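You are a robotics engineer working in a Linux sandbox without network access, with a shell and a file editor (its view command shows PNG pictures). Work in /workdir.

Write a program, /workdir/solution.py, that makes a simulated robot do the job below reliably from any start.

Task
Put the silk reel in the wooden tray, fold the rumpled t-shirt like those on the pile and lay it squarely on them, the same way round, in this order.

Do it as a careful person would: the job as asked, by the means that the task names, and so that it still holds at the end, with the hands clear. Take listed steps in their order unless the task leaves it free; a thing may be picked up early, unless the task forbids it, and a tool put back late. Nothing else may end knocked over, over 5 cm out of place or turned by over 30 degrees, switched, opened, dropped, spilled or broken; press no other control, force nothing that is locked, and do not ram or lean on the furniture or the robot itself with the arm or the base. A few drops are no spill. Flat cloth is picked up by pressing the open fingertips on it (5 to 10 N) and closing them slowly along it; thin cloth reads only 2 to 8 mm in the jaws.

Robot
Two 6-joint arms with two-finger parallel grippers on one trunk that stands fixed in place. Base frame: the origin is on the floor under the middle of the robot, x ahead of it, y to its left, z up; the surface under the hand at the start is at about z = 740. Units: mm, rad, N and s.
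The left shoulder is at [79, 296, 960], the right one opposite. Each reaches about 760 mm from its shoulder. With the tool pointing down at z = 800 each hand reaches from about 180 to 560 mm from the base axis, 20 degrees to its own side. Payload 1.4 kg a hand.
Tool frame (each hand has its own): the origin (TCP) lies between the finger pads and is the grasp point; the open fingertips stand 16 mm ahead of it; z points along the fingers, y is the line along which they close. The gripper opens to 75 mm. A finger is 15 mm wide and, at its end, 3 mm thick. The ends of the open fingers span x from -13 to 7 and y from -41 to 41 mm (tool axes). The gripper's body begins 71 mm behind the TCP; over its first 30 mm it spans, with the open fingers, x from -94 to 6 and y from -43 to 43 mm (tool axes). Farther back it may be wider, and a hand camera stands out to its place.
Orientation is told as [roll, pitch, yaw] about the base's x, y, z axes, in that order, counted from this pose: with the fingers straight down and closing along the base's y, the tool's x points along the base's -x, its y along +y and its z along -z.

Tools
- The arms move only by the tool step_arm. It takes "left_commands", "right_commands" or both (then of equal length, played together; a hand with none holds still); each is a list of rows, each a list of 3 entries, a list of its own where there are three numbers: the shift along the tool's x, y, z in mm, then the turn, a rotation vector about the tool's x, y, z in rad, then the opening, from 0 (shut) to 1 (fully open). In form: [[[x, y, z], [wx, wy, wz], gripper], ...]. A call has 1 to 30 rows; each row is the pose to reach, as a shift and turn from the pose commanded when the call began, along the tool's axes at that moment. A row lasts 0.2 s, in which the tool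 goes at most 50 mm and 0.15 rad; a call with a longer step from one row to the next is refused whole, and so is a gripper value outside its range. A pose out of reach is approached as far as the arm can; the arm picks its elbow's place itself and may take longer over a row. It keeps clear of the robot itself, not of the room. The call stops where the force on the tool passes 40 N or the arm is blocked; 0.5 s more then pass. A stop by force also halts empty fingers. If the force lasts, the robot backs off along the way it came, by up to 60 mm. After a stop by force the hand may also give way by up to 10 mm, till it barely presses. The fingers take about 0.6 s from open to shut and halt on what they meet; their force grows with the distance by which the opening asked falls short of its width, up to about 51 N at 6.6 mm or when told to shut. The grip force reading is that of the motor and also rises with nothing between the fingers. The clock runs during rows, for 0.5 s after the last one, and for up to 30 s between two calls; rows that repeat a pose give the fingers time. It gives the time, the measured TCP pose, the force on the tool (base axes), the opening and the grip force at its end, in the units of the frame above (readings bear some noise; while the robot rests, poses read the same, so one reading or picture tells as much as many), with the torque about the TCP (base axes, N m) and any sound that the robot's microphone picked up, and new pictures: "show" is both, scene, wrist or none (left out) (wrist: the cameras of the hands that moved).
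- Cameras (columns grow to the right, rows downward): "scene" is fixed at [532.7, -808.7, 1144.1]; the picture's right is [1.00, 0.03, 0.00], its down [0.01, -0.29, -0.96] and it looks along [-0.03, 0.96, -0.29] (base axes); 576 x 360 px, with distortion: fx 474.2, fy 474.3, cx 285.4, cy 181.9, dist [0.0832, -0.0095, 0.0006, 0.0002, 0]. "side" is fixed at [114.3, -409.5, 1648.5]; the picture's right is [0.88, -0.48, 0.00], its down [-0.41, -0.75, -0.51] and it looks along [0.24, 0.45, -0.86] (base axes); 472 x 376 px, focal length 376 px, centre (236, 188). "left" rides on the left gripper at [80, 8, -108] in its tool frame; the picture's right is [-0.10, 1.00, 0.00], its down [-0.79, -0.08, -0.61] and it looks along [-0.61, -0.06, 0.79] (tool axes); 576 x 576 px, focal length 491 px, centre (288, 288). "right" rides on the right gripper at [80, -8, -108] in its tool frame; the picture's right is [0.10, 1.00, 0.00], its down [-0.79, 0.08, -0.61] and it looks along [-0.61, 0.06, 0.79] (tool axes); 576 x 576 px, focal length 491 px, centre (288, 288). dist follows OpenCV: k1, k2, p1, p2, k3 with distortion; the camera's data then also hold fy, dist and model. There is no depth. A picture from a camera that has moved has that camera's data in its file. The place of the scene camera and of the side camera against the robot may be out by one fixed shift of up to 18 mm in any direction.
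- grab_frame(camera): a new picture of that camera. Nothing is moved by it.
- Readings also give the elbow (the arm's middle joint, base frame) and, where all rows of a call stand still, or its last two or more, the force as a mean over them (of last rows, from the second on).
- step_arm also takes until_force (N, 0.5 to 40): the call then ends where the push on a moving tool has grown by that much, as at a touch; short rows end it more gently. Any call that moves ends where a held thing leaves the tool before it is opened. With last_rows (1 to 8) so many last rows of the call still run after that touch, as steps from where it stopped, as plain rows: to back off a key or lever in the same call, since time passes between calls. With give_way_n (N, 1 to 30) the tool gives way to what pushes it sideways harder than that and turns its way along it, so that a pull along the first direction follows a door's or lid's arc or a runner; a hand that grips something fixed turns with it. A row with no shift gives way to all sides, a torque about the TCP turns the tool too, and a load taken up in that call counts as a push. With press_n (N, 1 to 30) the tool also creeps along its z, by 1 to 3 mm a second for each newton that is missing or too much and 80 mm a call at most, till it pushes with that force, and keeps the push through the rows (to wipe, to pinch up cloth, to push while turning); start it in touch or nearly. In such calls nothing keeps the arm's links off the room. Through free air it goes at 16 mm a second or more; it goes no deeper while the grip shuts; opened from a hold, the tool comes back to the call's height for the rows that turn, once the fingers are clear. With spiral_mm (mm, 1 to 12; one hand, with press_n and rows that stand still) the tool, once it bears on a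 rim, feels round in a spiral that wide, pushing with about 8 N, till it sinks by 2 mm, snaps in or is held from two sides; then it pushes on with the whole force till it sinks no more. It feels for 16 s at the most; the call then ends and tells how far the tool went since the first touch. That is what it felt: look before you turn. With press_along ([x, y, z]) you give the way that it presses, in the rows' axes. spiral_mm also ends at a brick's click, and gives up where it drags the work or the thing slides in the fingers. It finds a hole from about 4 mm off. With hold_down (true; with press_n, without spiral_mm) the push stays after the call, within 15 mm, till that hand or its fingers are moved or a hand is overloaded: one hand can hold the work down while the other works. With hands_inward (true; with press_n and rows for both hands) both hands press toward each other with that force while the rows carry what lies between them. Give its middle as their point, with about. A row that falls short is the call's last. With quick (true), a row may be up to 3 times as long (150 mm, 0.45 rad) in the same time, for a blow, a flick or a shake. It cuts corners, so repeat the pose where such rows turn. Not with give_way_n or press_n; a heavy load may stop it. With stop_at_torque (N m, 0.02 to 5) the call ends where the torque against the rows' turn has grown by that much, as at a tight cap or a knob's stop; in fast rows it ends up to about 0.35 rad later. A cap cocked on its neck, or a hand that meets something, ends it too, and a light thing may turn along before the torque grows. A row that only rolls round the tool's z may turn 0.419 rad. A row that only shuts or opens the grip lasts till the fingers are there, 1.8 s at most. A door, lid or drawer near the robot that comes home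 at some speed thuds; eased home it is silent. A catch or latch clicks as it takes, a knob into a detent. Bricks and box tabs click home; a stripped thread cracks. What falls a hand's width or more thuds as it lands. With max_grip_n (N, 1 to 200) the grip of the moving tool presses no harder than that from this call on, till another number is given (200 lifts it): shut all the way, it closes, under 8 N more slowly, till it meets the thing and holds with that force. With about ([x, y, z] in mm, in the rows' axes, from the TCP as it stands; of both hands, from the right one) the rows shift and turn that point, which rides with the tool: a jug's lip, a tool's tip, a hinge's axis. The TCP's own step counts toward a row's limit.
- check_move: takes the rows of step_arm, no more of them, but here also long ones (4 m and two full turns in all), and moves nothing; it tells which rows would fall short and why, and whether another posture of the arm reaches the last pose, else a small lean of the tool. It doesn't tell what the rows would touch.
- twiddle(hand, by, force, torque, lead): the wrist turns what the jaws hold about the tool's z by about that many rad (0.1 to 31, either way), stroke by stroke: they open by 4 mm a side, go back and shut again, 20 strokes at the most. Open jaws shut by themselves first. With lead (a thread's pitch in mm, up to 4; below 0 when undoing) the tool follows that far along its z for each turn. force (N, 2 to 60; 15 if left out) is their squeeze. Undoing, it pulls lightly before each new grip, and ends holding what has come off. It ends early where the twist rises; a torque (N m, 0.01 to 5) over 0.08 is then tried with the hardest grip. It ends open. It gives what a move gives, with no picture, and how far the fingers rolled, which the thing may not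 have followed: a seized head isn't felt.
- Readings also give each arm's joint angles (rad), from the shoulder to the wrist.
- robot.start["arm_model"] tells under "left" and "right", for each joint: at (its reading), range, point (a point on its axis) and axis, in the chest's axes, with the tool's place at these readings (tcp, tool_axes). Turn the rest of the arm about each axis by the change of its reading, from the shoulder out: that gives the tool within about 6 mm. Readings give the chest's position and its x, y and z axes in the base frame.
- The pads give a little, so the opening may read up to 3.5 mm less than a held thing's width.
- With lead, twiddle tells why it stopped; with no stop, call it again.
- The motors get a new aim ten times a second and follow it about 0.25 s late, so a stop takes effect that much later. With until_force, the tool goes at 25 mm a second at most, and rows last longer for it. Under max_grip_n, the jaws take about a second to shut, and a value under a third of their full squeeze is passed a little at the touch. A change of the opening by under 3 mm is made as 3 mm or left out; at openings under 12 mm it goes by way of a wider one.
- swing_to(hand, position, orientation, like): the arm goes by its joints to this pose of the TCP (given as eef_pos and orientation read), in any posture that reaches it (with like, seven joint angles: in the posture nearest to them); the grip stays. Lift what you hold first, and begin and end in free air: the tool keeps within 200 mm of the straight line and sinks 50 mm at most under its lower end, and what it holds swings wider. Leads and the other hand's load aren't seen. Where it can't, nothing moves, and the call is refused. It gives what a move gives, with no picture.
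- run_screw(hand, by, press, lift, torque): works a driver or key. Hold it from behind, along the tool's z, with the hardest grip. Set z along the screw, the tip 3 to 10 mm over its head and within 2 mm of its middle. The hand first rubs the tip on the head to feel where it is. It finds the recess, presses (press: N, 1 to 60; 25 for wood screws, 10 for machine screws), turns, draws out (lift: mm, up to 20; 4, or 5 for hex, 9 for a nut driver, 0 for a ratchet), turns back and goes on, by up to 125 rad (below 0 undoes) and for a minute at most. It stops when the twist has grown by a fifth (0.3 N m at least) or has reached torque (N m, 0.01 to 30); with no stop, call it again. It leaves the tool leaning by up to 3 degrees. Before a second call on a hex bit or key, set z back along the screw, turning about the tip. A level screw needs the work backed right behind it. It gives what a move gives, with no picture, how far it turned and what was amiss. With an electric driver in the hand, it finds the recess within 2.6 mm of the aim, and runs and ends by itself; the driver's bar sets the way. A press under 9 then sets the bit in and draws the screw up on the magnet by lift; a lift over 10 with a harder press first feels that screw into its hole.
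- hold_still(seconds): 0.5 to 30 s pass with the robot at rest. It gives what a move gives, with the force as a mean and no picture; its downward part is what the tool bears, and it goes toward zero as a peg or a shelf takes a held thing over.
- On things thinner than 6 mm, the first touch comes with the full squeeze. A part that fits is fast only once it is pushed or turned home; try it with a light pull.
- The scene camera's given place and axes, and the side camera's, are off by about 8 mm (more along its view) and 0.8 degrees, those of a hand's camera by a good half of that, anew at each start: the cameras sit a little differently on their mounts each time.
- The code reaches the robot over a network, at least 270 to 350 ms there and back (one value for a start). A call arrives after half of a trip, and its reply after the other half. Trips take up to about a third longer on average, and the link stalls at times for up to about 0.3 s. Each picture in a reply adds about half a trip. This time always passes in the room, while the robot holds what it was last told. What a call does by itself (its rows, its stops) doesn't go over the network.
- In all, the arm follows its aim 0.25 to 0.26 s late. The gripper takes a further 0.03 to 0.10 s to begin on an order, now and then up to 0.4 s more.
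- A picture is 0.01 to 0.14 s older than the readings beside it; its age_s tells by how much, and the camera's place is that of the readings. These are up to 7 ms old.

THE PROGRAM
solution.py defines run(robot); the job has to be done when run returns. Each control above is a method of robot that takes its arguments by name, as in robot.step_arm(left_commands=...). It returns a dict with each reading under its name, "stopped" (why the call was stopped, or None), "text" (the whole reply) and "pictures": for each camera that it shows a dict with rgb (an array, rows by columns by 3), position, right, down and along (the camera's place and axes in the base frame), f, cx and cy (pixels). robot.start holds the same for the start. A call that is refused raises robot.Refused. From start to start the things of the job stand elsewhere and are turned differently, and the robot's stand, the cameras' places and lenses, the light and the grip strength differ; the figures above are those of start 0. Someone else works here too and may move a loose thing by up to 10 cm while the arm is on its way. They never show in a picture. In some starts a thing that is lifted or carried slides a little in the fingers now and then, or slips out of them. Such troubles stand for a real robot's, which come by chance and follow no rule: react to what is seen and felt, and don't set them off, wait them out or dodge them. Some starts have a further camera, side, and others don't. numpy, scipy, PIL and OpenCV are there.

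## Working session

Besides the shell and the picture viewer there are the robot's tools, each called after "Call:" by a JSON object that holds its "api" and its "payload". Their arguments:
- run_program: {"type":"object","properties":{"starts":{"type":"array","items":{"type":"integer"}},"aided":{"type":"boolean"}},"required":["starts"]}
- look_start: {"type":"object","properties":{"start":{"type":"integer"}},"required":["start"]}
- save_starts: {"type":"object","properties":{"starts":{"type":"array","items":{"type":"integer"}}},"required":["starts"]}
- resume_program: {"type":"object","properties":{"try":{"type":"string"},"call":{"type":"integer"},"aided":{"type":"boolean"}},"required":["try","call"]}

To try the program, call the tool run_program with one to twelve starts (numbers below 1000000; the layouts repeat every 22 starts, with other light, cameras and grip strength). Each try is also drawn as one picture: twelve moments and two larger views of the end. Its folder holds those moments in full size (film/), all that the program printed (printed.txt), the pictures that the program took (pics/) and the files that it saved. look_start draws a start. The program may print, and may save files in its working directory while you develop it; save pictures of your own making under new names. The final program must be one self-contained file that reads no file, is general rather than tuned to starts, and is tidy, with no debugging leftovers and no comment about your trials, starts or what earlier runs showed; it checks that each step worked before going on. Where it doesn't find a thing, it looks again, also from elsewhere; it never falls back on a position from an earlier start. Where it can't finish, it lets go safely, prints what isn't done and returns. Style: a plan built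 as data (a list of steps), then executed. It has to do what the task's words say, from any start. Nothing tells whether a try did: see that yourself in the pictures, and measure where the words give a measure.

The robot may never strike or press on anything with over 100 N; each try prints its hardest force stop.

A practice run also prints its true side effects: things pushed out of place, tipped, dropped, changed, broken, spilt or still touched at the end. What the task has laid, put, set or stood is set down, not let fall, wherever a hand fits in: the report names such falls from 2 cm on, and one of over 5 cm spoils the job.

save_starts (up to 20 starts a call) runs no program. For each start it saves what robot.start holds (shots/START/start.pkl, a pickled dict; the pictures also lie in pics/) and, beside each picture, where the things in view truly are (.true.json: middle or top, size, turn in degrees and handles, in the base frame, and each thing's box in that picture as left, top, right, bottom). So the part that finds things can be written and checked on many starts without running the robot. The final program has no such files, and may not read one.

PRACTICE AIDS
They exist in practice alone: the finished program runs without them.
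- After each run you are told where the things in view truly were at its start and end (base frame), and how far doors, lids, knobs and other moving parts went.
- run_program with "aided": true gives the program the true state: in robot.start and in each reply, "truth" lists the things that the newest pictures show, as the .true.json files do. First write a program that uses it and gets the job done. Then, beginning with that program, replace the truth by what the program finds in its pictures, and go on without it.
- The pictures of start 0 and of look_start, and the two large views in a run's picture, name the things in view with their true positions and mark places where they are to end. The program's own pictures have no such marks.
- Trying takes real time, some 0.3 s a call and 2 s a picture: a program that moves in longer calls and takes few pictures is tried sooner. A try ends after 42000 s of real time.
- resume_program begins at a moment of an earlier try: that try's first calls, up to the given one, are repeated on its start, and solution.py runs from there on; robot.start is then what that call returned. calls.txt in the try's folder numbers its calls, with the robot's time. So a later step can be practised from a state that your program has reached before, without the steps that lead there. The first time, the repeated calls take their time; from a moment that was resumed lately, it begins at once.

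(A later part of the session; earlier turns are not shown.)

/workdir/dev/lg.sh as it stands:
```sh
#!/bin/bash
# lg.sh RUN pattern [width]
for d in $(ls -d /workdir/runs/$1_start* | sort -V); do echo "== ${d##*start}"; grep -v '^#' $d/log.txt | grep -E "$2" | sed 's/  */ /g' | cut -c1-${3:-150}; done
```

```bash
cd /workdir/dev && ./lg.sh 066 'SAYS|FAILED|CHECK|stop|place|pinch|seen' 200 | head -220
```

```text
== 0
 seen 5 area 97 a -197..187 [-70,28] [-106,160] [-232,206] [-110,114] sides [225,367,290,320] top 54 TRUE [[-67,162],[-194,-59],[48,-229],[62,209],[180,2]]
 place -135 [540,70] hem to 5
77 CHECK left hand would fall short: row 10, 11 (row 10: the arm would meet the other arm; short by 4.0 mm and 0.017 rad; another posture of the arm reaches the last pose)
 pinch l+0 r-2 l off[1,-3,2] ang[-39,-16,0] w4.1 r off[-4,1,-1] ang[-9,17,0] w3.1
 seen 4 area 109 a -222..219 [-156,96] [-154,96] [-199,98] [-147,103] sides [253,325,343,414] top 25 TRUE [[-218,-151],[-206,42],[115,-55],[102,-212],[199,23]]
 pinch l-2 r+2 l off[0,-2,-3] ang[45,13,0] w1.9 r off[3,0,4] ang[46,11,-1] w1.9
 seen 4 area 79 a -218..216 [-111,80] [-111,81] [-105,86] [-104,87] sides [192,400,183,421] top 30 TRUE [[-218,-58],[-208,25],[112,-69],[100,15],[197,7]]
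 pinch l-2 r-4 l off[7,-3,-1] ang[55,-19,-2] w4.4 r off[-7,3,-2] ang[50,10,2] w4.4
 seen 4 area 38 a -160..73 [49,95] [-112,95] [-108,100] [-107,100] sides [204,161,196,208] top 58 TRUE [[-108,-58],[-107,29],[-68,-42],[-50,7],[-105,39]]
 pinch l-4 r-4 l off[13,-9,4] ang[51,-9,-4] w4.1 r off[-8,7,2] ang[51,28,2] w8.0
 pinch l-12 l off[14,-10,4] ang[51,-13,-4] w8.2
== 1
 seen 5 area 98 a -181..181 [-94,94] [-116,158] [-196,202] [-144,122] sides [225,367,289,321] top 54 TRUE [[-108,144],[-187,-99],[84,-216],[9,216],[166,37]]
 place -135 [540,110] hem to 5
 pinch l+2 r-0 l off[-1,3,-1] ang[-28,-15,0] w4.4 r off[0,5,2] ang[48,38,1] w1.8
 seen 4 area 109 a -246..194 [-139,106] [-146,105] [-199,100] [-153,93] sides [244,342,341,415] top 35 TRUE [[-240,-117],[-211,39],[117,-48],[93,-226],[192,3]]
 pinch l-4 r-0 l off[1,-5,-1] ang[40,25,-1] w2.4 r off[3,-2,2] ang[43,23,-1] w1.6
 seen 4 area 79 a -242..197 [-108,78] [-108,82] [-100,91] [-101,89] sides [186,404,188,416] top 35 TRUE [[-229,-66],[-214,10],[119,-52],[105,24],[191,-3]]
 pinch l+2 r-2 l off[5,-4,-1] ang[49,-15,-2] w6.0 r off[-5,3,-1] ang[44,12,1] w4.4
124 CHECK left hand would fall short: row 6 (row 6: the arm would meet the other arm; short by 21.0 mm and 0.087 rad; another posture of the arm reaches the last pose)
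 seen 4 area 38 a -138..72 [-96,97] [-112,98] [-114,95] [-114,90] sides [205,172,189,205] top 68 TRUE [[-102,-74],[-92,3],[-78,-39],[-51,2],[-66,33]]
 pinch l-0 r+0 l off[15,-13,0] ang[43,-3,-4] w10.0 r off[-8,14,3] ang[44,29,3] w7.2
== 2
 seen 5 area 96 a -196..196 [-77,21] [-109,153] [-231,213] [-95,103] sides [225,367,290,322] top 54 TRUE [[-74,169],[-190,-58],[60,-216],[53,222],[181,21]]
 place -135 [540,50] hem to -25
 pinch l-4 r-8 l off[-1,-4,2] ang[-44,-11,-1] w4.2 r off[-2,-2,0] ang[-1,22,0] w3.4
 seen 5 area 114 a -226..218 [-157,99] [-157,98] [-209,96] [-157,102] sides [254,334,349,413] top 24 TRUE [[-229,-165],[-202,42],[113,-44],[97,-235],[190,4]]
 pinch l+0 r+8 l off[2,-3,2] ang[45,17,-1] w2.1 r off[4,-4,-1] ang[45,8,-1] w4.7
 seen 4 area 73 a -224..211 [-102,78] [-92,80] [-93,84] [-93,85] sides [183,413,176,413] top 27 TRUE [[-231,-47],[-203,25],[106,-38],[90,42],[188,-14]]
 pinch l-8 r-2 l off[1,-4,1] ang[44,19,-2] w1.8 r off[-6,0,-3] ang[51,2,3] w3.1
 seen 5 area 37 a -235..33 [-23,46] [-70,141] [-88,134] [-34,83] sides [188,174,187,199] top 44 TRUE [[-212,54],[-143,95],[-143,0],[-84,-36],[-202,59]]
 pinch l+0 r-6 l off[4,-12,5] ang[8,26,-3] w6.8 r off[-6,13,-4] ang[13,43,2] w8.6
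== 3
 seen 4 area 97 a -174..180 [-108,102] [-118,170] [-180,198] [-152,118] sides [225,367,290,321] top 54 TRUE [[-123,137],[-180,-112],[101,-204],[-13,219],[160,55]]
 place -135 [560,50] hem to 5
 pinch l-4 r-6 l off[1,0,0] ang[-6,-2,0] w4.4 r off[-3,0,-4] ang[15,24,0] w2.9
 seen 4 area 106 a -235..204 [-137,96] [-143,100] [-194,107] [-137,107] sides [240,332,318,422] top 33 TRUE [[-228,-123],[-220,45],[115,-52],[91,-209],[197,11]]
 pinch l-4 r-2 l off[1,-3,-1] ang[39,22,-1] w2.1 r off[0,-3,-3] ang[46,14,-1] w2.3
 seen 4 area 76 a -237..200 [-106,83] [-105,83] [-95,90] [-91,86] sides [199,410,158,420] top 32 TRUE [[-230,-82],[-221,33],[112,-72],[82,20],[196,-13]]
 pinch l+0 r-10 l off[8,-2,-1] ang[54,-18,-2] w5.6 r off[-6,3,-4] ang[51,22,2] w5.6
 seen 4 area 47 a -202..59 [-72,67] [-142,96] [-141,88] [-146,74] sides [179,239,206,215] top 33 TRUE [[-106,-120],[-104,-2],[-116,-55],[-62,-6],[-179,20]]
 SAYS Did not manage to fold it in half.
 seen 5 area 48 a -200..56 [-75,78] [-140,97] [-144,89] [-146,78] sides [179,239,206,215] top 33 TRUE [[-106,-120],[-104,-2],[-116,-55],[-62,-6],[-179,20]]
 FAILED
== 5
 seen 5 area 97 a -196..188 [-74,34] [-108,150] [-230,214] [-108,110] sides [226,367,289,322] top 54 TRUE [[-76,161],[-193,-67],[56,-225],[51,213],[178,11]]
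 place -135 [520,70] hem to 5
 pinch l+0 r-6 l off[1,-1,1] ang[-46,-9,0] w4.3 r off[-4,0,-4] ang[2,29,0] w2.7
 seen 4 area 108 a -226..211 [-153,100] [-153,102] [-208,96] [-139,99] sides [246,314,349,418] top 26 TRUE [[-226,-147],[-193,35],[110,-52],[77,-216],[193,9]]
 pinch l-0 r+4 l off[2,-2,-1] ang[46,11,-1] w2.3 r off[2,-2,1] ang[44,14,-1] w2.0
 seen 4 area 75 a -226..210 [-104,75] [-102,81] [-98,86] [-94,89] sides [172,429,146,420] top 42 TRUE [[-219,-39],[-197,11],[111,-65],[80,13],[192,-2]]
 pinch l-2 r-2 l off[8,-4,0] ang[50,-19,-2] w3.2 r off[-6,1,-2] ang[46,15,1] w2.9
 seen 4 area 40 a -159..70 [-82,100] [-133,87] [-129,79] [-130,68] sides [235,135,196,217] top 69 TRUE [[-87,-68],[-70,-12],[-112,-52],[-98,-56],[-107,38]]
 SAYS Did not manage to fold it in half.
 seen 4 area 41 a -159..71 [-79,102] [-131,90] [-132,80] [-128,73] sides [235,135,196,217] top 69 TRUE [[-87,-68],[-70,-12],[-112,-52],[-98,-56],[-107,38]]
 FAILED
== 9
 seen 5 area 99 a -195..195 [-72,36] [-106,158] [-230,216] [-108,106] sides [225,367,290,321] top 54 TRUE [[-73,165],[-196,-59],[49,-224],[55,214],[177,9]]
 place -135 [540,30] hem to 5
 pinch l+0 r+0 l off[0,0,2] ang[-30,-17,0] w4.7 r off[-2,1,-1] ang[-5,7,0] w2.6
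 seen 4 area 117 a -235..215 [-153,105] [-154,105] [-215,99] [-163,96] sides [253,346,351,415] top 21 TRUE [[-229,-151],[-208,40],[110,-58],[112,-240],[201,1]]
 pinch l-2 r-0 l off[2,-3,-2] ang[44,14,-1] w2.1 r off[4,0,2] ang[43,6,-1] w1.8
 seen 4 area 78 a -229..210 [-107,73] [-105,81] [-103,85] [-108,87] sides [175,403,187,417] top 29 TRUE [[-220,-44],[-210,6],[110,-70],[121,29],[197,-9]]
 pinch l+0 r-2 l off[7,-4,-1] ang[56,-8,-2] w3.4 r off[-4,2,-1] ang[39,5,1] w5.2
 seen 4 area 43 a -169..74 [-83,91] [-107,95] [-108,94] [-113,90] sides [175,215,190,216] top 33 TRUE [[-107,-43],[-99,14],[-65,-48],[-55,16],[-150,7]]
 pinch l-4 r-2 l off[13,-12,2] ang[43,-10,-4] w8.3 r off[-8,9,4] ang[41,20,2] w8.3
== 11
 seen 5 area 97 a -187..183 [-94,86] [-110,122] [-200,210] [-124,118] sides [226,368,289,322] top 54 TRUE [[-104,157],[-186,-85],[83,-205],[14,227],[169,47]]
 place -125 [540,90] hem to 5
 pinch l-2 r-2 l off[-2,-1,2] ang[-35,-13,0] w4.0 r off[-6,4,-1] ang[42,36,1] w2.0
 seen 5 area 113 a -232..205 [-160,92] [-161,89] [-221,88] [-176,95] sides [252,341,353,411] top 27 TRUE [[-237,-157],[-197,28],[117,-55],[101,-249],[190,-12]]
 pinch l-0 r+0 l off[3,-3,-1] ang[56,6,-1] w2.9 r off[2,-1,1] ang[55,9,-1] w1.8
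 seen 4 area 77 a -233..203 [-110,77] [-103,81] [-101,84] [-104,88] sides [182,410,180,410] top 28 TRUE [[-236,-65],[-196,11],[111,-63],[97,35],[185,-22]]
106 CHECK left hand would fall short: row 10 (row 10: the arm would meet the other arm; short by 16.0 mm and 0.105 rad; no clear posture reaches the last pose from here; it does with the tool turned b
 pinch l-2 r-8 l off[7,-8,2] ang[57,17,-3] w2.4 r off[-6,3,-2] ang[56,2,2] w3.3
 seen 4 area 41 a -158..71 [-78,101] [-87,110] [-86,112] [-86,114] sides [176,194,192,191] top 39 TRUE [[-129,-36],[-89,42],[-77,-30],[-52,11],[-151,-8]]
 pinch l-4 r-2 l off[13,-6,3] ang[63,-14,-3] w7.7 r off[-8,8,4] ang[60,38,2] w6.6
== 13
 seen 5 area 96 a -198..192 [-66,30] [-104,160] [-230,208] [-106,102] sides [225,367,290,322] top 54 TRUE [[-60,165],[-188,-57],[53,-227],[69,211],[186,3]]
 place -125 [520,-50] hem to 5
 pinch l-0 r-2 l off[-1,-1,2] ang[-22,0,0] w4.0 r off[-3,1,-4] ang[-4,13,0] w4.6
 seen 4 area 113 a -227..217 [-149,97] [-148,101] [-203,99] [-168,101] sides [248,346,346,422] top 18 TRUE [[-230,-142],[-220,44],[104,-49],[111,-223],[196,21]]
 pinch l-0 r+2 l off[2,-3,-3] ang[56,4,-1] w1.9 r off[3,-3,1] ang[55,4,-1] w1.9
 seen 4 area 76 a -225..214 [-110,70] [-103,79] [-98,84] [-101,87] sides [181,403,179,422] top 27 TRUE [[-228,-49],[-221,14],[100,-63],[105,49],[192,6]]
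 pinch l+2 r-4 l off[5,-3,0] ang[60,4,-1] w3.1 r off[-6,4,-3] ang[54,-11,2] w4.3
128 CHECK left hand would fall short: row 22 (row 22: the arm would meet the other arm; short by 8.0 mm and 0.035 rad; another posture of the arm reaches the last pose)
129 CHECK left hand would fall short: row 27 (row 27: the arm would meet the other arm; short by 4.0 mm and 0.017 rad; another posture of the arm reaches the last pose)
 seen 5 area 44 a -233..21 [-86,93] [-87,96] [-87,125] [-94,109] sides [166,201,197,242] top 33 TRUE [[-182,16],[-143,83],[-147,-39],[-132,-51],[-232,19]]
 SAYS Did not manage to fold it in half.
137 CHECK right hand would fall short: row 30 (row 30: the arm would meet the other arm; short by 7.0 mm and 0.035 rad; another posture of the arm reaches the last pose)
 seen 5 area 45 a -236..22 [-84,96] [-85,100] [-88,130] [-92,111] sides [166,201,197,242] top 33 TRUE [[-182,16],[-143,83],[-147,-39],[-132,-51],[-232,19]]
 FAILED
== 15
 seen 5 area 97 a -194..192 [-77,39] [-107,147] [-225,217] [-109,109] sides [225,368,290,321] top 54 TRUE [[-81,157],[-196,-71],[55,-228],[46,210],[174,10]]
 place -135 [540,30] hem to 5
 pinch l-4 r-4 l off[0,0,1] ang[-23,-4,0] w5.2 r off[-2,1,-1] ang[0,21,0] w2.9
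 seen 4 area 107 a -223..212 [-148,106] [-148,105] [-191,102] [-151,96] sides [253,342,307,405] top 38 TRUE [[-216,-136],[-209,61],[121,-57],[112,-201],[197,30]]
 pinch l-0 r-4 l off[2,-3,-2] ang[45,11,-1] w2.3 r off[3,-1,1] ang[43,6,-1] w2.3
 seen 4 area 75 a -222..213 [-102,73] [-104,78] [-99,87] [-97,88] sides [174,405,177,407] top 39 TRUE [[-205,-40],[-215,28],[122,-68],[119,16],[198,17]]
 pinch l+2 r-8 l off[7,-4,1] ang[49,-19,-2] w3.8 r off[-7,4,0] ang[54,19,2] w4.6
 seen 5 area 39 a -173..64 [30,92] [-106,97] [-106,100] [-102,101] sides [212,151,189,218] top 57 TRUE [[-89,-52],[-108,14],[-81,-48],[-89,23],[-111,40]]
 pinch l-6 r+2 l off[11,-7,2] ang[51,-11,-3] w6.4 r off[-5,5,3] ang[51,26,2] w6.1
== 17
 seen 4 area 95 a -206..184 [-53,29] [-161,155] [-215,177] [-105,107] sides [225,367,289,322] top 54 TRUE [[-66,173],[-216,-33],[6,-228],[68,206],[162,-13]]
 place -135 [560,30] hem to 5
 pinch l-2 r-6 l off[-1,-1,0] ang[-27,6,0] w4.3 r off[0,1,-2] ang[-10,23,0] w4.3
 seen 4 area 109 a -233..208 [-134,107] [-137,109] [-194,106] [-141,107] sides [244,349,346,420] top 23 TRUE [[-235,-148],[-232,41],[95,-54],[110,-229],[192,18]]
 pinch l-2 r+4 l off[3,-4,1] ang[42,23,-1] w2.9 r off[4,-1,0] ang[44,8,-1] w2.9
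 seen 4 area 77 a -231..200 [-104,84] [-106,85] [-99,87] [-103,85] sides [187,409,181,419] top 23 TRUE [[-233,-65],[-238,15],[92,-78],[102,26],[187,-7]]
 pinch l-4 r-6 l off[9,-5,-2] ang[49,-18,-3] w4.0 r off[-6,4,-1] ang[53,16,2] w4.7
 seen 5 area 46 a -205..51 [-78,79] [-85,99] [-133,85] [-125,80] sides [188,238,197,215] top 32 TRUE [[-110,-98],[-124,-12],[-110,-64],[-116,29],[-193,18]]
 SAYS Did not manage to fold it in half.
 seen 5 area 47 a -202..53 [-78,87] [-84,97] [-130,89] [-125,82] sides [188,238,197,215] top 32 TRUE [[-110,-98],[-124,-12],[-110,-64],[-116,29],[-193,18]]
 FAILED
== 19
 seen 5 area 97 a -198..190 [-74,24] [-108,152] [-230,214] [-102,108] sides [226,367,289,321] top 54 TRUE [[-77,162],[-194,-65],[54,-224],[50,214],[177,12]]
 place -125 [540,110] hem to 5
 pinch l-4 r-4 l off[0,1,2] ang[-37,9,0] w3.8 r off[-1,6,-1] ang[15,33,2] w4.3
 seen 4 area 109 a -235..208 [-151,93] [-152,92] [-209,94] [-149,97] sides [240,332,323,408] top 26 TRUE [[-233,-143],[-202,30],[111,-58],[83,-226],[192,5]]
 pinch l+2 r-0 l off[4,-1,-1] ang[55,8,-1] w2.2 r off[2,0,4] ang[55,14,-1] w2.2
117 CHECK left hand would fall short: row 20, 21, 22, 23 (row 20: the arm would meet the other arm; short by 21.0 mm and 0.087 rad; another posture of the arm reaches the last pose)
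118 CHECK right hand would fall short: row 28, 29, 30 (row 28: the arm would meet the other arm; short by 42.0 mm and 0.244 rad; another posture of the arm reaches the last pose)
 seen 4 area 76 a -234..205 [-106,75] [-104,79] [-101,86] [-99,88] sides [177,403,171,411] top 32 TRUE [[-235,-60],[-202,11],[108,-67],[75,21],[189,-5]]
 pinch l-2 r-8 l off[8,-9,3] ang[41,26,-3] w3.5 r off[-6,2,-1] ang[55,4,2] w4.6
 seen 4 area 40 a -155..76 [-57,100] [-82,120] [-79,120] [-72,117] sides [139,216,185,215] top 45 TRUE [[-128,-20],[-95,54],[-52,-27],[-6,15],[-141,-1]]
 pinch l-2 r+2 l off[14,-5,1] ang[60,-8,-3] w6.8 r off[-8,8,3] ang[57,36,2] w7.3
== 20
 seen 6 area 96 a -191..187 [-81,83] [-105,139] [-213,219] [-109,113] sides [226,368,290,322] top 54 TRUE [[-82,157],[-188,-76],[69,-222],[42,215],[179,20]]
 place -135 [520,-50] hem to 5
 pinch l-2 r-2 l off[-1,0,1] ang[-15,1,0] w3.0 r off[-1,3,-2] ang[2,21,0] w3.4
 seen 5 area 112 a -231..218 [-146,105] [-148,103] [-209,96] [-148,99] sides [250,344,348,421] top 24 TRUE [[-231,-137],[-226,57],[111,-54],[107,-227],[200,18]]
 pinch l+0 r+2 l off[0,-3,-4] ang[44,10,-1] w2.3 r off[3,-3,2] ang[43,5,-1] w2.7
 seen 4 area 76 a -230..215 [-109,69] [-106,77] [-100,81] [-99,88] sides [175,408,181,421] top 27 TRUE [[-216,-37],[-228,20],[111,-67],[111,37],[197,8]]
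 pinch l+0 r-2 l off[5,-8,1] ang[45,17,-2] w5.3 r off[-6,4,-2] ang[46,-4,2] w5.7
 seen 4 area 46 a -183..71 [-68,87] [-80,104] [-73,139] [-67,135] sides [165,202,185,252] top 39 TRUE [[-89,31],[-93,94],[-79,-37],[-62,30],[-175,10]]
 SAYS Did not manage to fold it in half.
 seen 6 area 47 a -189..70 [-65,89] [-81,106] [-73,141] [-64,138] sides [165,202,185,252] top 39 TRUE [[-89,31],[-93,94],[-79,-37],[-62,30],[-175,10]]
 FAILED
```

```bash
cd /workdir/dev && cat src/80_cloth.py src/82_fold.py src/90_plan.py
```

```text
# ---------------------------------------------------------------- handling cloth
# A spot is a goal for a pinch, measured from a place on the cloth's edge where "out" points away from the cloth.

Spot = namedtuple("Spot", "goal edge out opening")
HOVER = (4, 4, 0.2, 0.12, 0.06)


def spot(edge, out, inset, opening, yaw):
    return Spot(Goal(at_height(edge - inset * out, 0), yaw, 0.1, LEVEL), edge, out, opening)


def edge_shift(view, spot, level):
    """How much farther out than expected the view shows the spot's edge."""
    steps = np.arange(-30, 31.0)
    band = Frame(spot.edge, heading(spot.out)).placed(np.stack(np.meshgrid(steps, np.arange(-4, 5.0)), axis=-1))
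    cloth, table = (view.read(layer, at_height(band, level)).mean(axis=0) for layer in (view.colours.cloth, view.colours.table))
    agreement = np.cumsum(cloth - table)
    best = agreement.argmax()
    if agreement[best] < 4 or agreement[best] - agreement[-1] < 2:
        raise Trouble("the edge of the shirt is not where it was")
    return steps[best] + 0.5


def press_and_close(rig, station, force, level):
    """Presses the open fingertips on the cloth and closes them along it; takes that up again if a layer slips."""
    rig.move(lifted(station, 2 * level + 6), speed=150)
    arms = {hand: rig.arms[hand] for hand in station}
    for _ in range(3):
        try:
            rig.move(station, speed=100)
            rig.play({hand: [arm.told + share * (arm.pressing(force) - arm.told) for share in (0.2, 0.4, 0.6, 0.8, 1, 1)]
                      for hand, arm in arms.items()})
            steps = max(int(max(arm.opening for arm in arms.values()) - 7) // 8, 0)
            return rig.play({hand: [arm.told] * (steps + 1) for hand, arm in arms.items()},
                            {hand: [*np.linspace(arm.opening, min(arm.opening, 14), steps + 1)[1:], 0.0]
                             for hand, arm in arms.items()})
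        except Stopped as stop:
            if "left the tool" not in str(stop):
                raise
            for hand, arm in arms.items():
                arm.opening = rig.width(hand) * (rig.width(hand) > 12)


def pinch(rig, spots, force, level, least=1.5):
    """Pinches up cloth that lies about level mm high; a hand that misses tries again with a wider bite.

    Returns the spots as they were taken."""
    taken, waiting = {}, list(spots)
    for wider in (0, 6, 12):
        for hand in waiting:
            rig.open_with_next_move([hand], min(spots[hand].opening + wider, OPEN))
        edges = {hand: spots[hand].goal._replace(p=at_height((spots[hand].edge + spots[hand].goal.p[:2]) / 2, level)) for hand in waiting}
        views = rig.look(shifted(rig.backed_off(edges, 85), 0, HOVER))
        for hand in waiting:
            goal, _, out, opening = spots[hand]
            shift = (edge_shift(views[hand], spots[hand], level) - wider / 2) * out
            taken[hand] = spots[hand]._replace(goal=goal._replace(p=goal.p + [*shift, 0]), opening=opening + wider)
            rig.arms[hand].held_from = lifted({hand: taken[hand].goal}, level + 8)[hand]
        station = {hand: taken[hand].goal for hand in waiting}
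        try:
            press_and_close(rig, station, force, level)
            rig.move(lifted(station, 10), speed=60)
        except Stopped:
            rig.move(lifted(station, 10), speed=60)
        waiting = [hand for hand in station if not least <= rig.width(hand) < 20]
        if not waiting:
            return taken
        rig.set_jaws(waiting, [24.0])
        rig.move(lifted(rig.goals(waiting), 30))
    raise Trouble("the fingers get no hold of the shirt")


def let_go(rig, opening, sweep=np.zeros(2), apart=np.zeros(2)):
    """Opens both hands a little, strokes the pinched ridge flat along the sweep, and draws them up."""
    rig.set_jaws(HANDS, [opening])
    swept = {hand: goal._replace(p=goal.p + [*(sweep + SIDE[hand] * apart), 2], slack=CARRY) for hand, goal in rig.goals().items()}
    rig.move(swept, lifted(swept, 25), lifted(swept, 80), speed=120)
    rig.open_with_next_move()


def see_shirt(job, frame, targets, level):
    """Looks at pairs of places of a frame, then at whatever part of the shirt was not in view; notes its outline."""
    rig, views = job.rig, []
    for pair in targets:
        views += rig.look({hand: watching(hand, frame.at(*place), level) for hand, place in zip(HANDS, pair)}).values()
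    beside_pile = clearance(painted(job.pile.frame.placed(FOLDED))) > 22
    for _ in range(3):
        seen = TableMap(views, level)
        found = outlines(solid(seen.cloth & beside_pile, 4), 15000)
        if not found:
            views += gaze(rig, SURVEY)
            continue
        job.shirt = found[0]
        cut = job.shirt[read_map(clearance(solid(~seen.seen, 6)), job.shirt) < 5]
        if len(cut) < 12:
            return
        place = cut[len(cut) // 2]
        views.append(rig.look(alone(nearer_hand(place), watching(nearer_hand(place), place, level)))[nearer_hand(place)])
    if not found:
        raise Trouble("the shirt is not to be seen")


def span_at(points, a, axis=0):
    """The least and the greatest of the other coordinate where an outline crosses a line."""
    other = points[abs(points[:, axis] - a) < 6, 1 - axis]
    if not len(other):
        raise Trouble("the shirt has lost its shape")
    return other.min(), other.max()


# ---------------------------------------------------------------- folding the shirt
# The shirt is hung by its right fold line and laid face down, which folds that side in. Then the other side is
# folded in, and the shoulders over to the hem. The strip's frame points to the collar; in it the left hand works
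# at the lesser coordinates.

SLEEVE = np.array([(108, 165), (81, 115), (0, 0), (-82, 62), (-68, 90)], float)   # about its tip, toward the collar
CORNER = np.array([(110, 0), (0, 0), (0, 110)], float)                            # side seam and hem
FOOTPRINT = dotted(np.array([(200, 105), (-222, 105), (-222, -160), (-40, -160), (92, -245), (222, -57), (222, 57)]), 40)
WIDTH = 174.0
HARDEST_AT_FIRST = [((-186, -270, 345), (186, -270, 345)), ((-186, 88, 8), (186, 88, 8)),
                    ((-200, -142, 0), (88, -230, 0)), ((-180, -142, 85), (108, -230, 85)), ((190, -80, 0), (190, 80, 0))]
HARDEST_AT_LAST = [((360, -80, 165), (360, 80, 165)), ((55, -82, 0), (55, 82, 0))]
A = dict(tab=28, opening=32, ropening=42, inset=9, force=9, least=1.5, drag=15)
B = dict(down=10, inset=12, opening=26, hem_inset=10, hem_opening=26, loop=(8, 18), gap=16, sweep=28, end=16,
         arc=((0.15, 0.3), (0.4, 0.5), (0.62, 0.46), (0.82, 0.22), (1, 0)))
C = dict(back=18, inset=12, opening=36, force=8, gap=40, sweep=15, outward=10, end=28, lag=112, less=48, high=165, aside=12,
         stroke=(24, 80, 58, 60, "left"), trail=-0.35, arc=((0.2, 160), (0.42, 140), (0.62, 95), (0.82, 52)))
D = dict(inset=24, opening=54, force=9, length=158, least=5.7, left=5, gap=40)


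def find_side(outline, collar):
    """The frames of the sleeve and of the hem's corner that lie flat on the right of a shirt seen with its collar ahead."""
    sleeve, miss = fit_edge(SLEEVE, outline, outline[::3], collar + np.radians(np.arange(-40, 41, 5)))
    near = outline[np.linalg.norm(outline - sleeve.at(-290, 100), axis=1) < 130]
    if miss > 6 or not len(near):
        raise Trouble("the shirt shows no flat sleeve")
    corner, miss = fit_edge(CORNER, outline, near, sleeve.angle + np.radians(np.arange(-40, 36, 5)))
    if miss > 6:
        raise Trouble("the shirt shows no flat corner")
    return sleeve, corner


def efforts(arms, frames, pairs):
    """For each frame, how hard the hands find pairs of places (along, across, height) in it; at height 0 they pinch."""
    def goal(hand, frame, a, u, h):
        slack = (1, 1, 0.15, 0.12, 0.02) if h == 0 else (2, 2, 2, 0.8, 2)
        return Goal(at_height(frame.at(a, u), h), wrap(frame.angle + np.pi), 0.1, slack)

    return sum(postures(arms, [{hand: goal(hand, frame, *place) for hand, place in zip(HANDS, pair)} for frame in frames])[1]
               for pair in pairs)


def place_for_strip(job):
    """Where to lay the shirt and where to draw its hem to, clear of the other things and with every fold in reach."""
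    others = job.others | (painted(job.tray.frame.placed(box(TRAY_SIZE))) > 0)
    frames = [Frame(middle, np.radians(angle)) for angle in range(-175, -100, 10)
              for middle in np.mgrid[440:561:20, -110:111:20].reshape(2, -1).T]
    costs = crowding(read_map(clearance(others), np.array([f.placed(FOOTPRINT) for f in frames])).min(axis=1), 30, 8)
    costs += [crowding(f.at(186, -255 - A["drag"])[0], 220, 12) for f in frames]
    hopeful = np.argsort(costs)[:160]
    costs = costs[hopeful] + efforts(job.rig.arms, [frames[i] for i in hopeful], HARDEST_AT_FIRST)
    choices = [(costs[i], frames[hopeful[i]], a) for i in np.argsort(costs)[:50] for a in (-85, -55, -25, 5)]
    hems = [Frame(frame.at(a, 0), frame.angle) for _, frame, a in choices]
    best = np.argmin([choice[0] for choice in choices] + efforts(job.rig.arms, hems, HARDEST_AT_LAST))
    return choices[best][1], hems[best].origin


def lies_face_up(job):
    frame = Frame(job.shirt.mean(axis=0), 0.0)
    see_shirt(job, frame, (((90, 110), (100, -140)), ((-110, 90), (-110, -130))), 3)
    return area(job.shirt) > 80000


def turn_face_down(job):
    rig = job.rig
    sleeve, corner = find_side(job.shirt, 0.0)
    job.strip, job.landing = place_for_strip(job)
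    strip = job.strip
    tab = float(np.clip(220 - corner.at(0, 61)[0], A["tab"], 50))
    askew = np.clip((290 - corner.at(tab, 61)[0]) / 300, 0, 0.15)       # the wrist needs room in front of the trunk
    far = np.clip((reach("right", sleeve.at(104, 158)) - 600) / 80, 0, 1)       # slanting fingers need a wider bite
    spots = {"left": spot(corner.at(0, 61), -corner.along, tab, A["opening"], wrap(corner.angle - askew)),
             "right": spot(sleeve.at(104, 158), sleeve.along, A["inset"] - 3 * far, A["ropening"] + 14 * far, wrap(sleeve.angle))}
    station = {hand: taken.goal for hand, taken in pinch(rig, spots, A["force"], 3, A["least"]).items()}
    span = 429 - A["inset"] - tab

    def line(frame, u, h, slack=0):
        return {hand: Goal(at_height(frame.at(a, u), h), frame.angle, 0.0, CARRY)
                for hand, a in zip(HANDS, (186 - span + slack, 186))}

    start, angle = (station["left"].p + station["right"].p)[:2] / 2, heading(station["right"].p - station["left"].p)
    swing = [line(Frame(start + (strip.at(0, -262 - A["drag"]) - start) * s ** 2 + np.sin(np.pi * s) * np.array([50, -40]),
                        angle + (strip.angle - angle) * s), 0, h, 10)
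             for s, h in ((0.03, 270), (0.15, 375), (0.3, 375), (0.45, 375), (0.6, 375), (0.8, 375), (1, 375))]
    rig.move(lifted(station, 110, CARRY), *swing, speed=160, rest=3)
    check_hold(rig)
    d = A["drag"]
    rig.move(*(line(strip, u, h) for u, h in ((-260 - d, 350), (-192 - d * A.get("late", 1), 290), (-70 - d * A.get("later", 0.5), 190), (30, 90), (75, 28), (88, 8))), speed=120)
    let_go(rig, 20.0)


def lies_face_down(job):
    see_shirt(job, job.strip, (((-160, -90), (170, 40)), ((130, -150), (-120, 50))), 4)
    points = job.strip.of(job.shirt)
    slope, edge = np.polyfit(*np.transpose([(a, span_at(points, a)[1]) for a in range(-170, 171, 20)]), 1)
    job.strip = Frame(job.strip.at(0, edge - WIDTH / 2), job.strip.angle + np.arctan(slope))
    return 95000 < area(job.shirt) < 130000 and np.ptp(points[:, 0]) > 400


def fold_other_side(job):
    rig, strip = job.rig, job.strip
    sleeve, corner = find_side(job.shirt, strip.angle)
    cuff = unit(SLEEVE[3])
    spots = {"left": spot(corner.at(18, 0), -corner.across, B["hem_inset"], B["hem_opening"], wrap(corner.angle + np.pi)),
             "right": spot(sleeve.placed(B["down"] * cuff), -strip.across, B["inset"], B["opening"], wrap(strip.angle + np.pi))}
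    taken = pinch(rig, spots, 7, 3)
    stations = [{} for _ in B["arc"]]
    for hand, loop in zip(HANDS, B["loop"]):
        goal = taken[hand].goal
        flap = -WIDTH / 2 - strip.of(goal.p)[1] - taken[hand].opening / 2
        for station, (share, rise) in zip(stations, B["arc"]):
            place = goal.p[:2] + share * (2 * flap - loop) * strip.across
            station[hand] = goal._replace(p=at_height(place, B["end"] + rise * flap), slack=CARRY)
    rig.move(*stations, speed=110)
    check_hold(rig)
    let_go(rig, B["gap"], B["sweep"] * strip.across)


def fit_strip(job, ends, length):
    """Sets the strip's frame between its long sides, with the origin on its straight end."""
    shape = np.array([(-ends * length, 90), (0, 90), (0, -90), (-ends * length, -90)], float)
    end = ends * np.max(ends * job.strip.of(job.shirt)[:, 0])
    origins = job.strip.placed(np.mgrid[-30:31:5, -30:31:5].reshape(2, -1).T + [end, 0])
    return fit_edge(shape, job.shirt, origins, job.strip.angle + np.radians(np.arange(-20, 21, 4)))


def is_a_strip(job):
    see_shirt(job, job.strip, (((-160, -40), (170, 40)), ((150, -60), (-120, 50))), 8)
    job.hem, miss = fit_strip(job, -1, 360)
    return miss < 12 and np.ptp(job.hem.of(job.shirt)[:, 1]) < WIDTH + 45


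def fold_in_half(job):
    rig, hem = job.rig, job.hem
    points, spots, yaw = hem.of(job.shirt), {}, wrap(hem.angle + np.pi)
    for index, hand in enumerate(HANDS):
        side = span_at(points, points[:, 0].max() - 60)[index]
        a = span_at(points, side + SIDE[hand] * 16, 1)[1] - C["back"]
        spots[hand] = spot(hem.at(a, span_at(points, a - 10)[index]), -SIDE[hand] * hem.across, C["inset"], C["opening"], yaw)
    held = {hand: hem.of(taken.goal.p) for hand, taken in pinch(rig, spots, C["force"], 8).items()}
    start, aside = np.mean(list(held.values()), axis=0)

    def hold(a, h, turn):
        station = {}
        for hand, (own, u) in held.items():
            ahead, higher = (own - start) * direction(np.pi * turn)
            place = at_height(hem.at(a + ahead, u + turn * (C["aside"] - C.get("centre", 0) * aside)), h + higher)
            station[hand] = Goal(place, yaw, 0.2 - C.get("lean", 0) * turn, (0.7, 0.7, 0.2, 0.4, 1.0))
        return station

    far, high = hem.of(job.landing)[0] + start - C["less"], C["high"]
    rig.move(hold(start - 4, 40, 0.1), hold(start + 0.3 * (far - start), 0.8 * high, 0.25), hold(far, high, 0.3), speed=100, rest=1)
    end = far - start + C["lag"]
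    rig.move(*(hold(far + (end - far) * share, h, 0.3 + 0.7 * share) for share, h in (*C["arc"], (1, C["end"]))), speed=100)
    check_hold(rig)
    let_go(rig, C["gap"], -C["sweep"] * hem.along, -C["outward"] * hem.across)
    job.strip = Frame(hem.at(end + 55, 0), hem.angle)
    h, behind, beyond, opening, hand = C["stroke"]
    stroke(rig, hand, hem.at(end + behind, C["aside"]), hem.at(end - beyond, C["aside"]), h, opening)


def stroke(rig, hand, start, end, h, opening):
    """Draws the fingertips lightly along the top of the cloth, which turns the collar over and smooths the front."""
    along = unit(end - start)
    way = [{hand: Goal(at_height(place, z), heading(along), C["trail"], (1, 0.5, 0.2, 0.2, 0.03))}
           for place, z in ((start - 15 * along, 85), (start, h), (end, h), (end + 15 * along, 85))]
    rig.open_with_next_move([hand], opening)
    rig.move(alone(hand, way[0][hand]), way=ROAM)
    rig.move(*way[1:], speed=100)
    rig.open_with_next_move()


def is_folded(job):
    see_shirt(job, job.strip, (((-70, -60), (70, 90)), ((70, -90), (-70, 60))), 14)
    job.fold, miss = fit_strip(job, 1, 170)
    length, width = np.ptp(job.fold.of(job.shirt), axis=0)
    return miss < 12 and length < 270 and width < WIDTH + 45


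def lay_on_pile(job):
    rig, fold, length = job.rig, job.fold, D["length"]
    job.pile = locate(rig, "pile", find_pile, job.pile, PILE_HEIGHT)
    sides = span_at(fold.of(job.shirt), -length)
    spots = {hand: spot(fold.at(-length, u), -SIDE[hand] * fold.across, D["inset"], D["opening"], wrap(fold.angle + np.pi))
             for hand, u in zip(HANDS, sides)}
    taken = pinch(rig, spots, D["force"], 12, D["least"])
    middle = np.mean([t.goal.p[:2] for t in taken.values()], axis=0)
    half = norm(taken["left"].goal.p[:2] - middle) - D.get("slack", 8)
    pile = job.pile.frame
    start, target = Frame(middle, fold.angle), Frame(pile.at(-110, D["left"]), wrap(pile.angle) - np.pi)

    def hold(frame, a, h, tilt=0.6):
        return {hand: Goal(at_height(frame.at(a, -SIDE[hand] * half), h), t.goal.yaw - fold.angle + frame.angle, tilt, CARRY)
                for hand, t in taken.items()}

    high = length + 75
    rig.move(hold(start, 10, 60), hold(start, 60, 170), hold(start, 100, high), speed=120, rest=1)
    check_hold(rig)
    between = Frame((start.at(100, 0) + target.at(-60, 0)) / 2, target.angle)
    rig.move(hold(between, 0, high), hold(target, -15, high), speed=150, rest=3)
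    arc = ((15, length + 5, 0.6), (0.35 * length, 0.88 * length, 0.6), (0.72 * length, 0.58 * length, 0.5),
           (0.95 * length, 0.28 * length, 0.4), (length, 18, 0.3))
    rig.move(*(hold(target, -a, PILE_HEIGHT + h, tilt) for a, h, tilt in arc), speed=100)
    let_go(rig, D["gap"])


def lies_on_pile(job):
    return True


# ---------------------------------------------------------------- the plan


class Job:
    """The robot, and what was last seen of each thing."""

    def __init__(self, robot):
        self.rig = Rig(robot)
        self.views = self.rig.views()
        self.room = self.others = self.reel = self.tray = self.pile = self.shirt = None
        self.strip = self.landing = self.hem = self.fold = None
        self.matches = 0


def survey(job):
    """Looks over the table with both hands, and learns from the pictures where the hands truly are."""
    rig = job.rig
    rig.restart()
    job.views += gaze(rig, OUTSKIRTS if job.room else SURVEY)
    job.matches = calibrate(rig.arms, job.views)
    job.room = TableMap(job.views)
    job.reel, job.tray, job.pile = (find(job.views) for find in (find_reel, find_tray, find_pile))
    job.shirt = next(iter(outlines(solid(job.room.cloth, 4), 60000)), None)


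def knows_the_table(job):
    if job.matches < 30 or any(thing is None for thing in (job.reel, job.tray, job.pile, job.shirt)):
        return False
    to_be_moved = painted(job.shirt) | painted(job.reel.frame.origin + box(np.array([60, 60])))
    job.others = job.room.taken() & (clearance(to_be_moved) > 12)
    across = to_places(np.argwhere(solid(job.room.table, 10))[:, ::-1])[:, 1]
    for hand, arm in job.rig.arms.items():
        arm.side_room = max(SIDE_ROOM, np.max(SIDE[hand] * across))
        arm.pile = at_height(job.pile.frame.origin, -100), np.append(abs(FOLDED @ job.pile.frame.axes).max(axis=0) + 8, 100 + PILE_HEIGHT)
    return True


# A step: what it achieves, the look that tells whether it can begin, the deed, the look that tells whether it worked.
Step = namedtuple("Step", "aim ready deed done tries")
PLAN = [
    Step("find the things on the table", None, survey, knows_the_table, 3),
    Step("put the silk reel in the tray", sees_reel_and_tray, put_reel_in_tray, reel_is_in_tray, 5),
    Step("lay the t-shirt face down with one side folded in", lies_face_up, turn_face_down, lies_face_down, 3),
    Step("fold in its other side", lies_face_down, fold_other_side, is_a_strip, 3),
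    Step("fold it in half", is_a_strip, fold_in_half, is_folded, 3),
    Step("lay it on the pile", is_folded, lay_on_pile, lies_on_pile, 3),
]


def carry_out(job, step, just_seen):
    """Tries a step, each time after a fresh look, until it is seen to have worked. Returns whether it did."""
    for attempt in range(step.tries):
        try:
            if step.ready and (attempt or step.ready is not just_seen) and not step.ready(job):
                return False
            step.deed(job)
            if step.done(job):
                return True
            print(f"Did not manage to {step.aim}.")
        except (Trouble, job.rig.robot.Refused) as trouble:
            print(f"Could not {step.aim}: {trouble}.")
            let_go_safely(job.rig)
    return False


def run(robot):
    job, just_seen = Job(robot), None
    for index, step in enumerate(PLAN):
        if not carry_out(job, step, just_seen):
            print("Not done:", "; ".join(left.aim for left in PLAN[index:]))
            return
        just_seen = step.done
    print("The reel is in the tray, and the t-shirt lies folded on the pile.")
```

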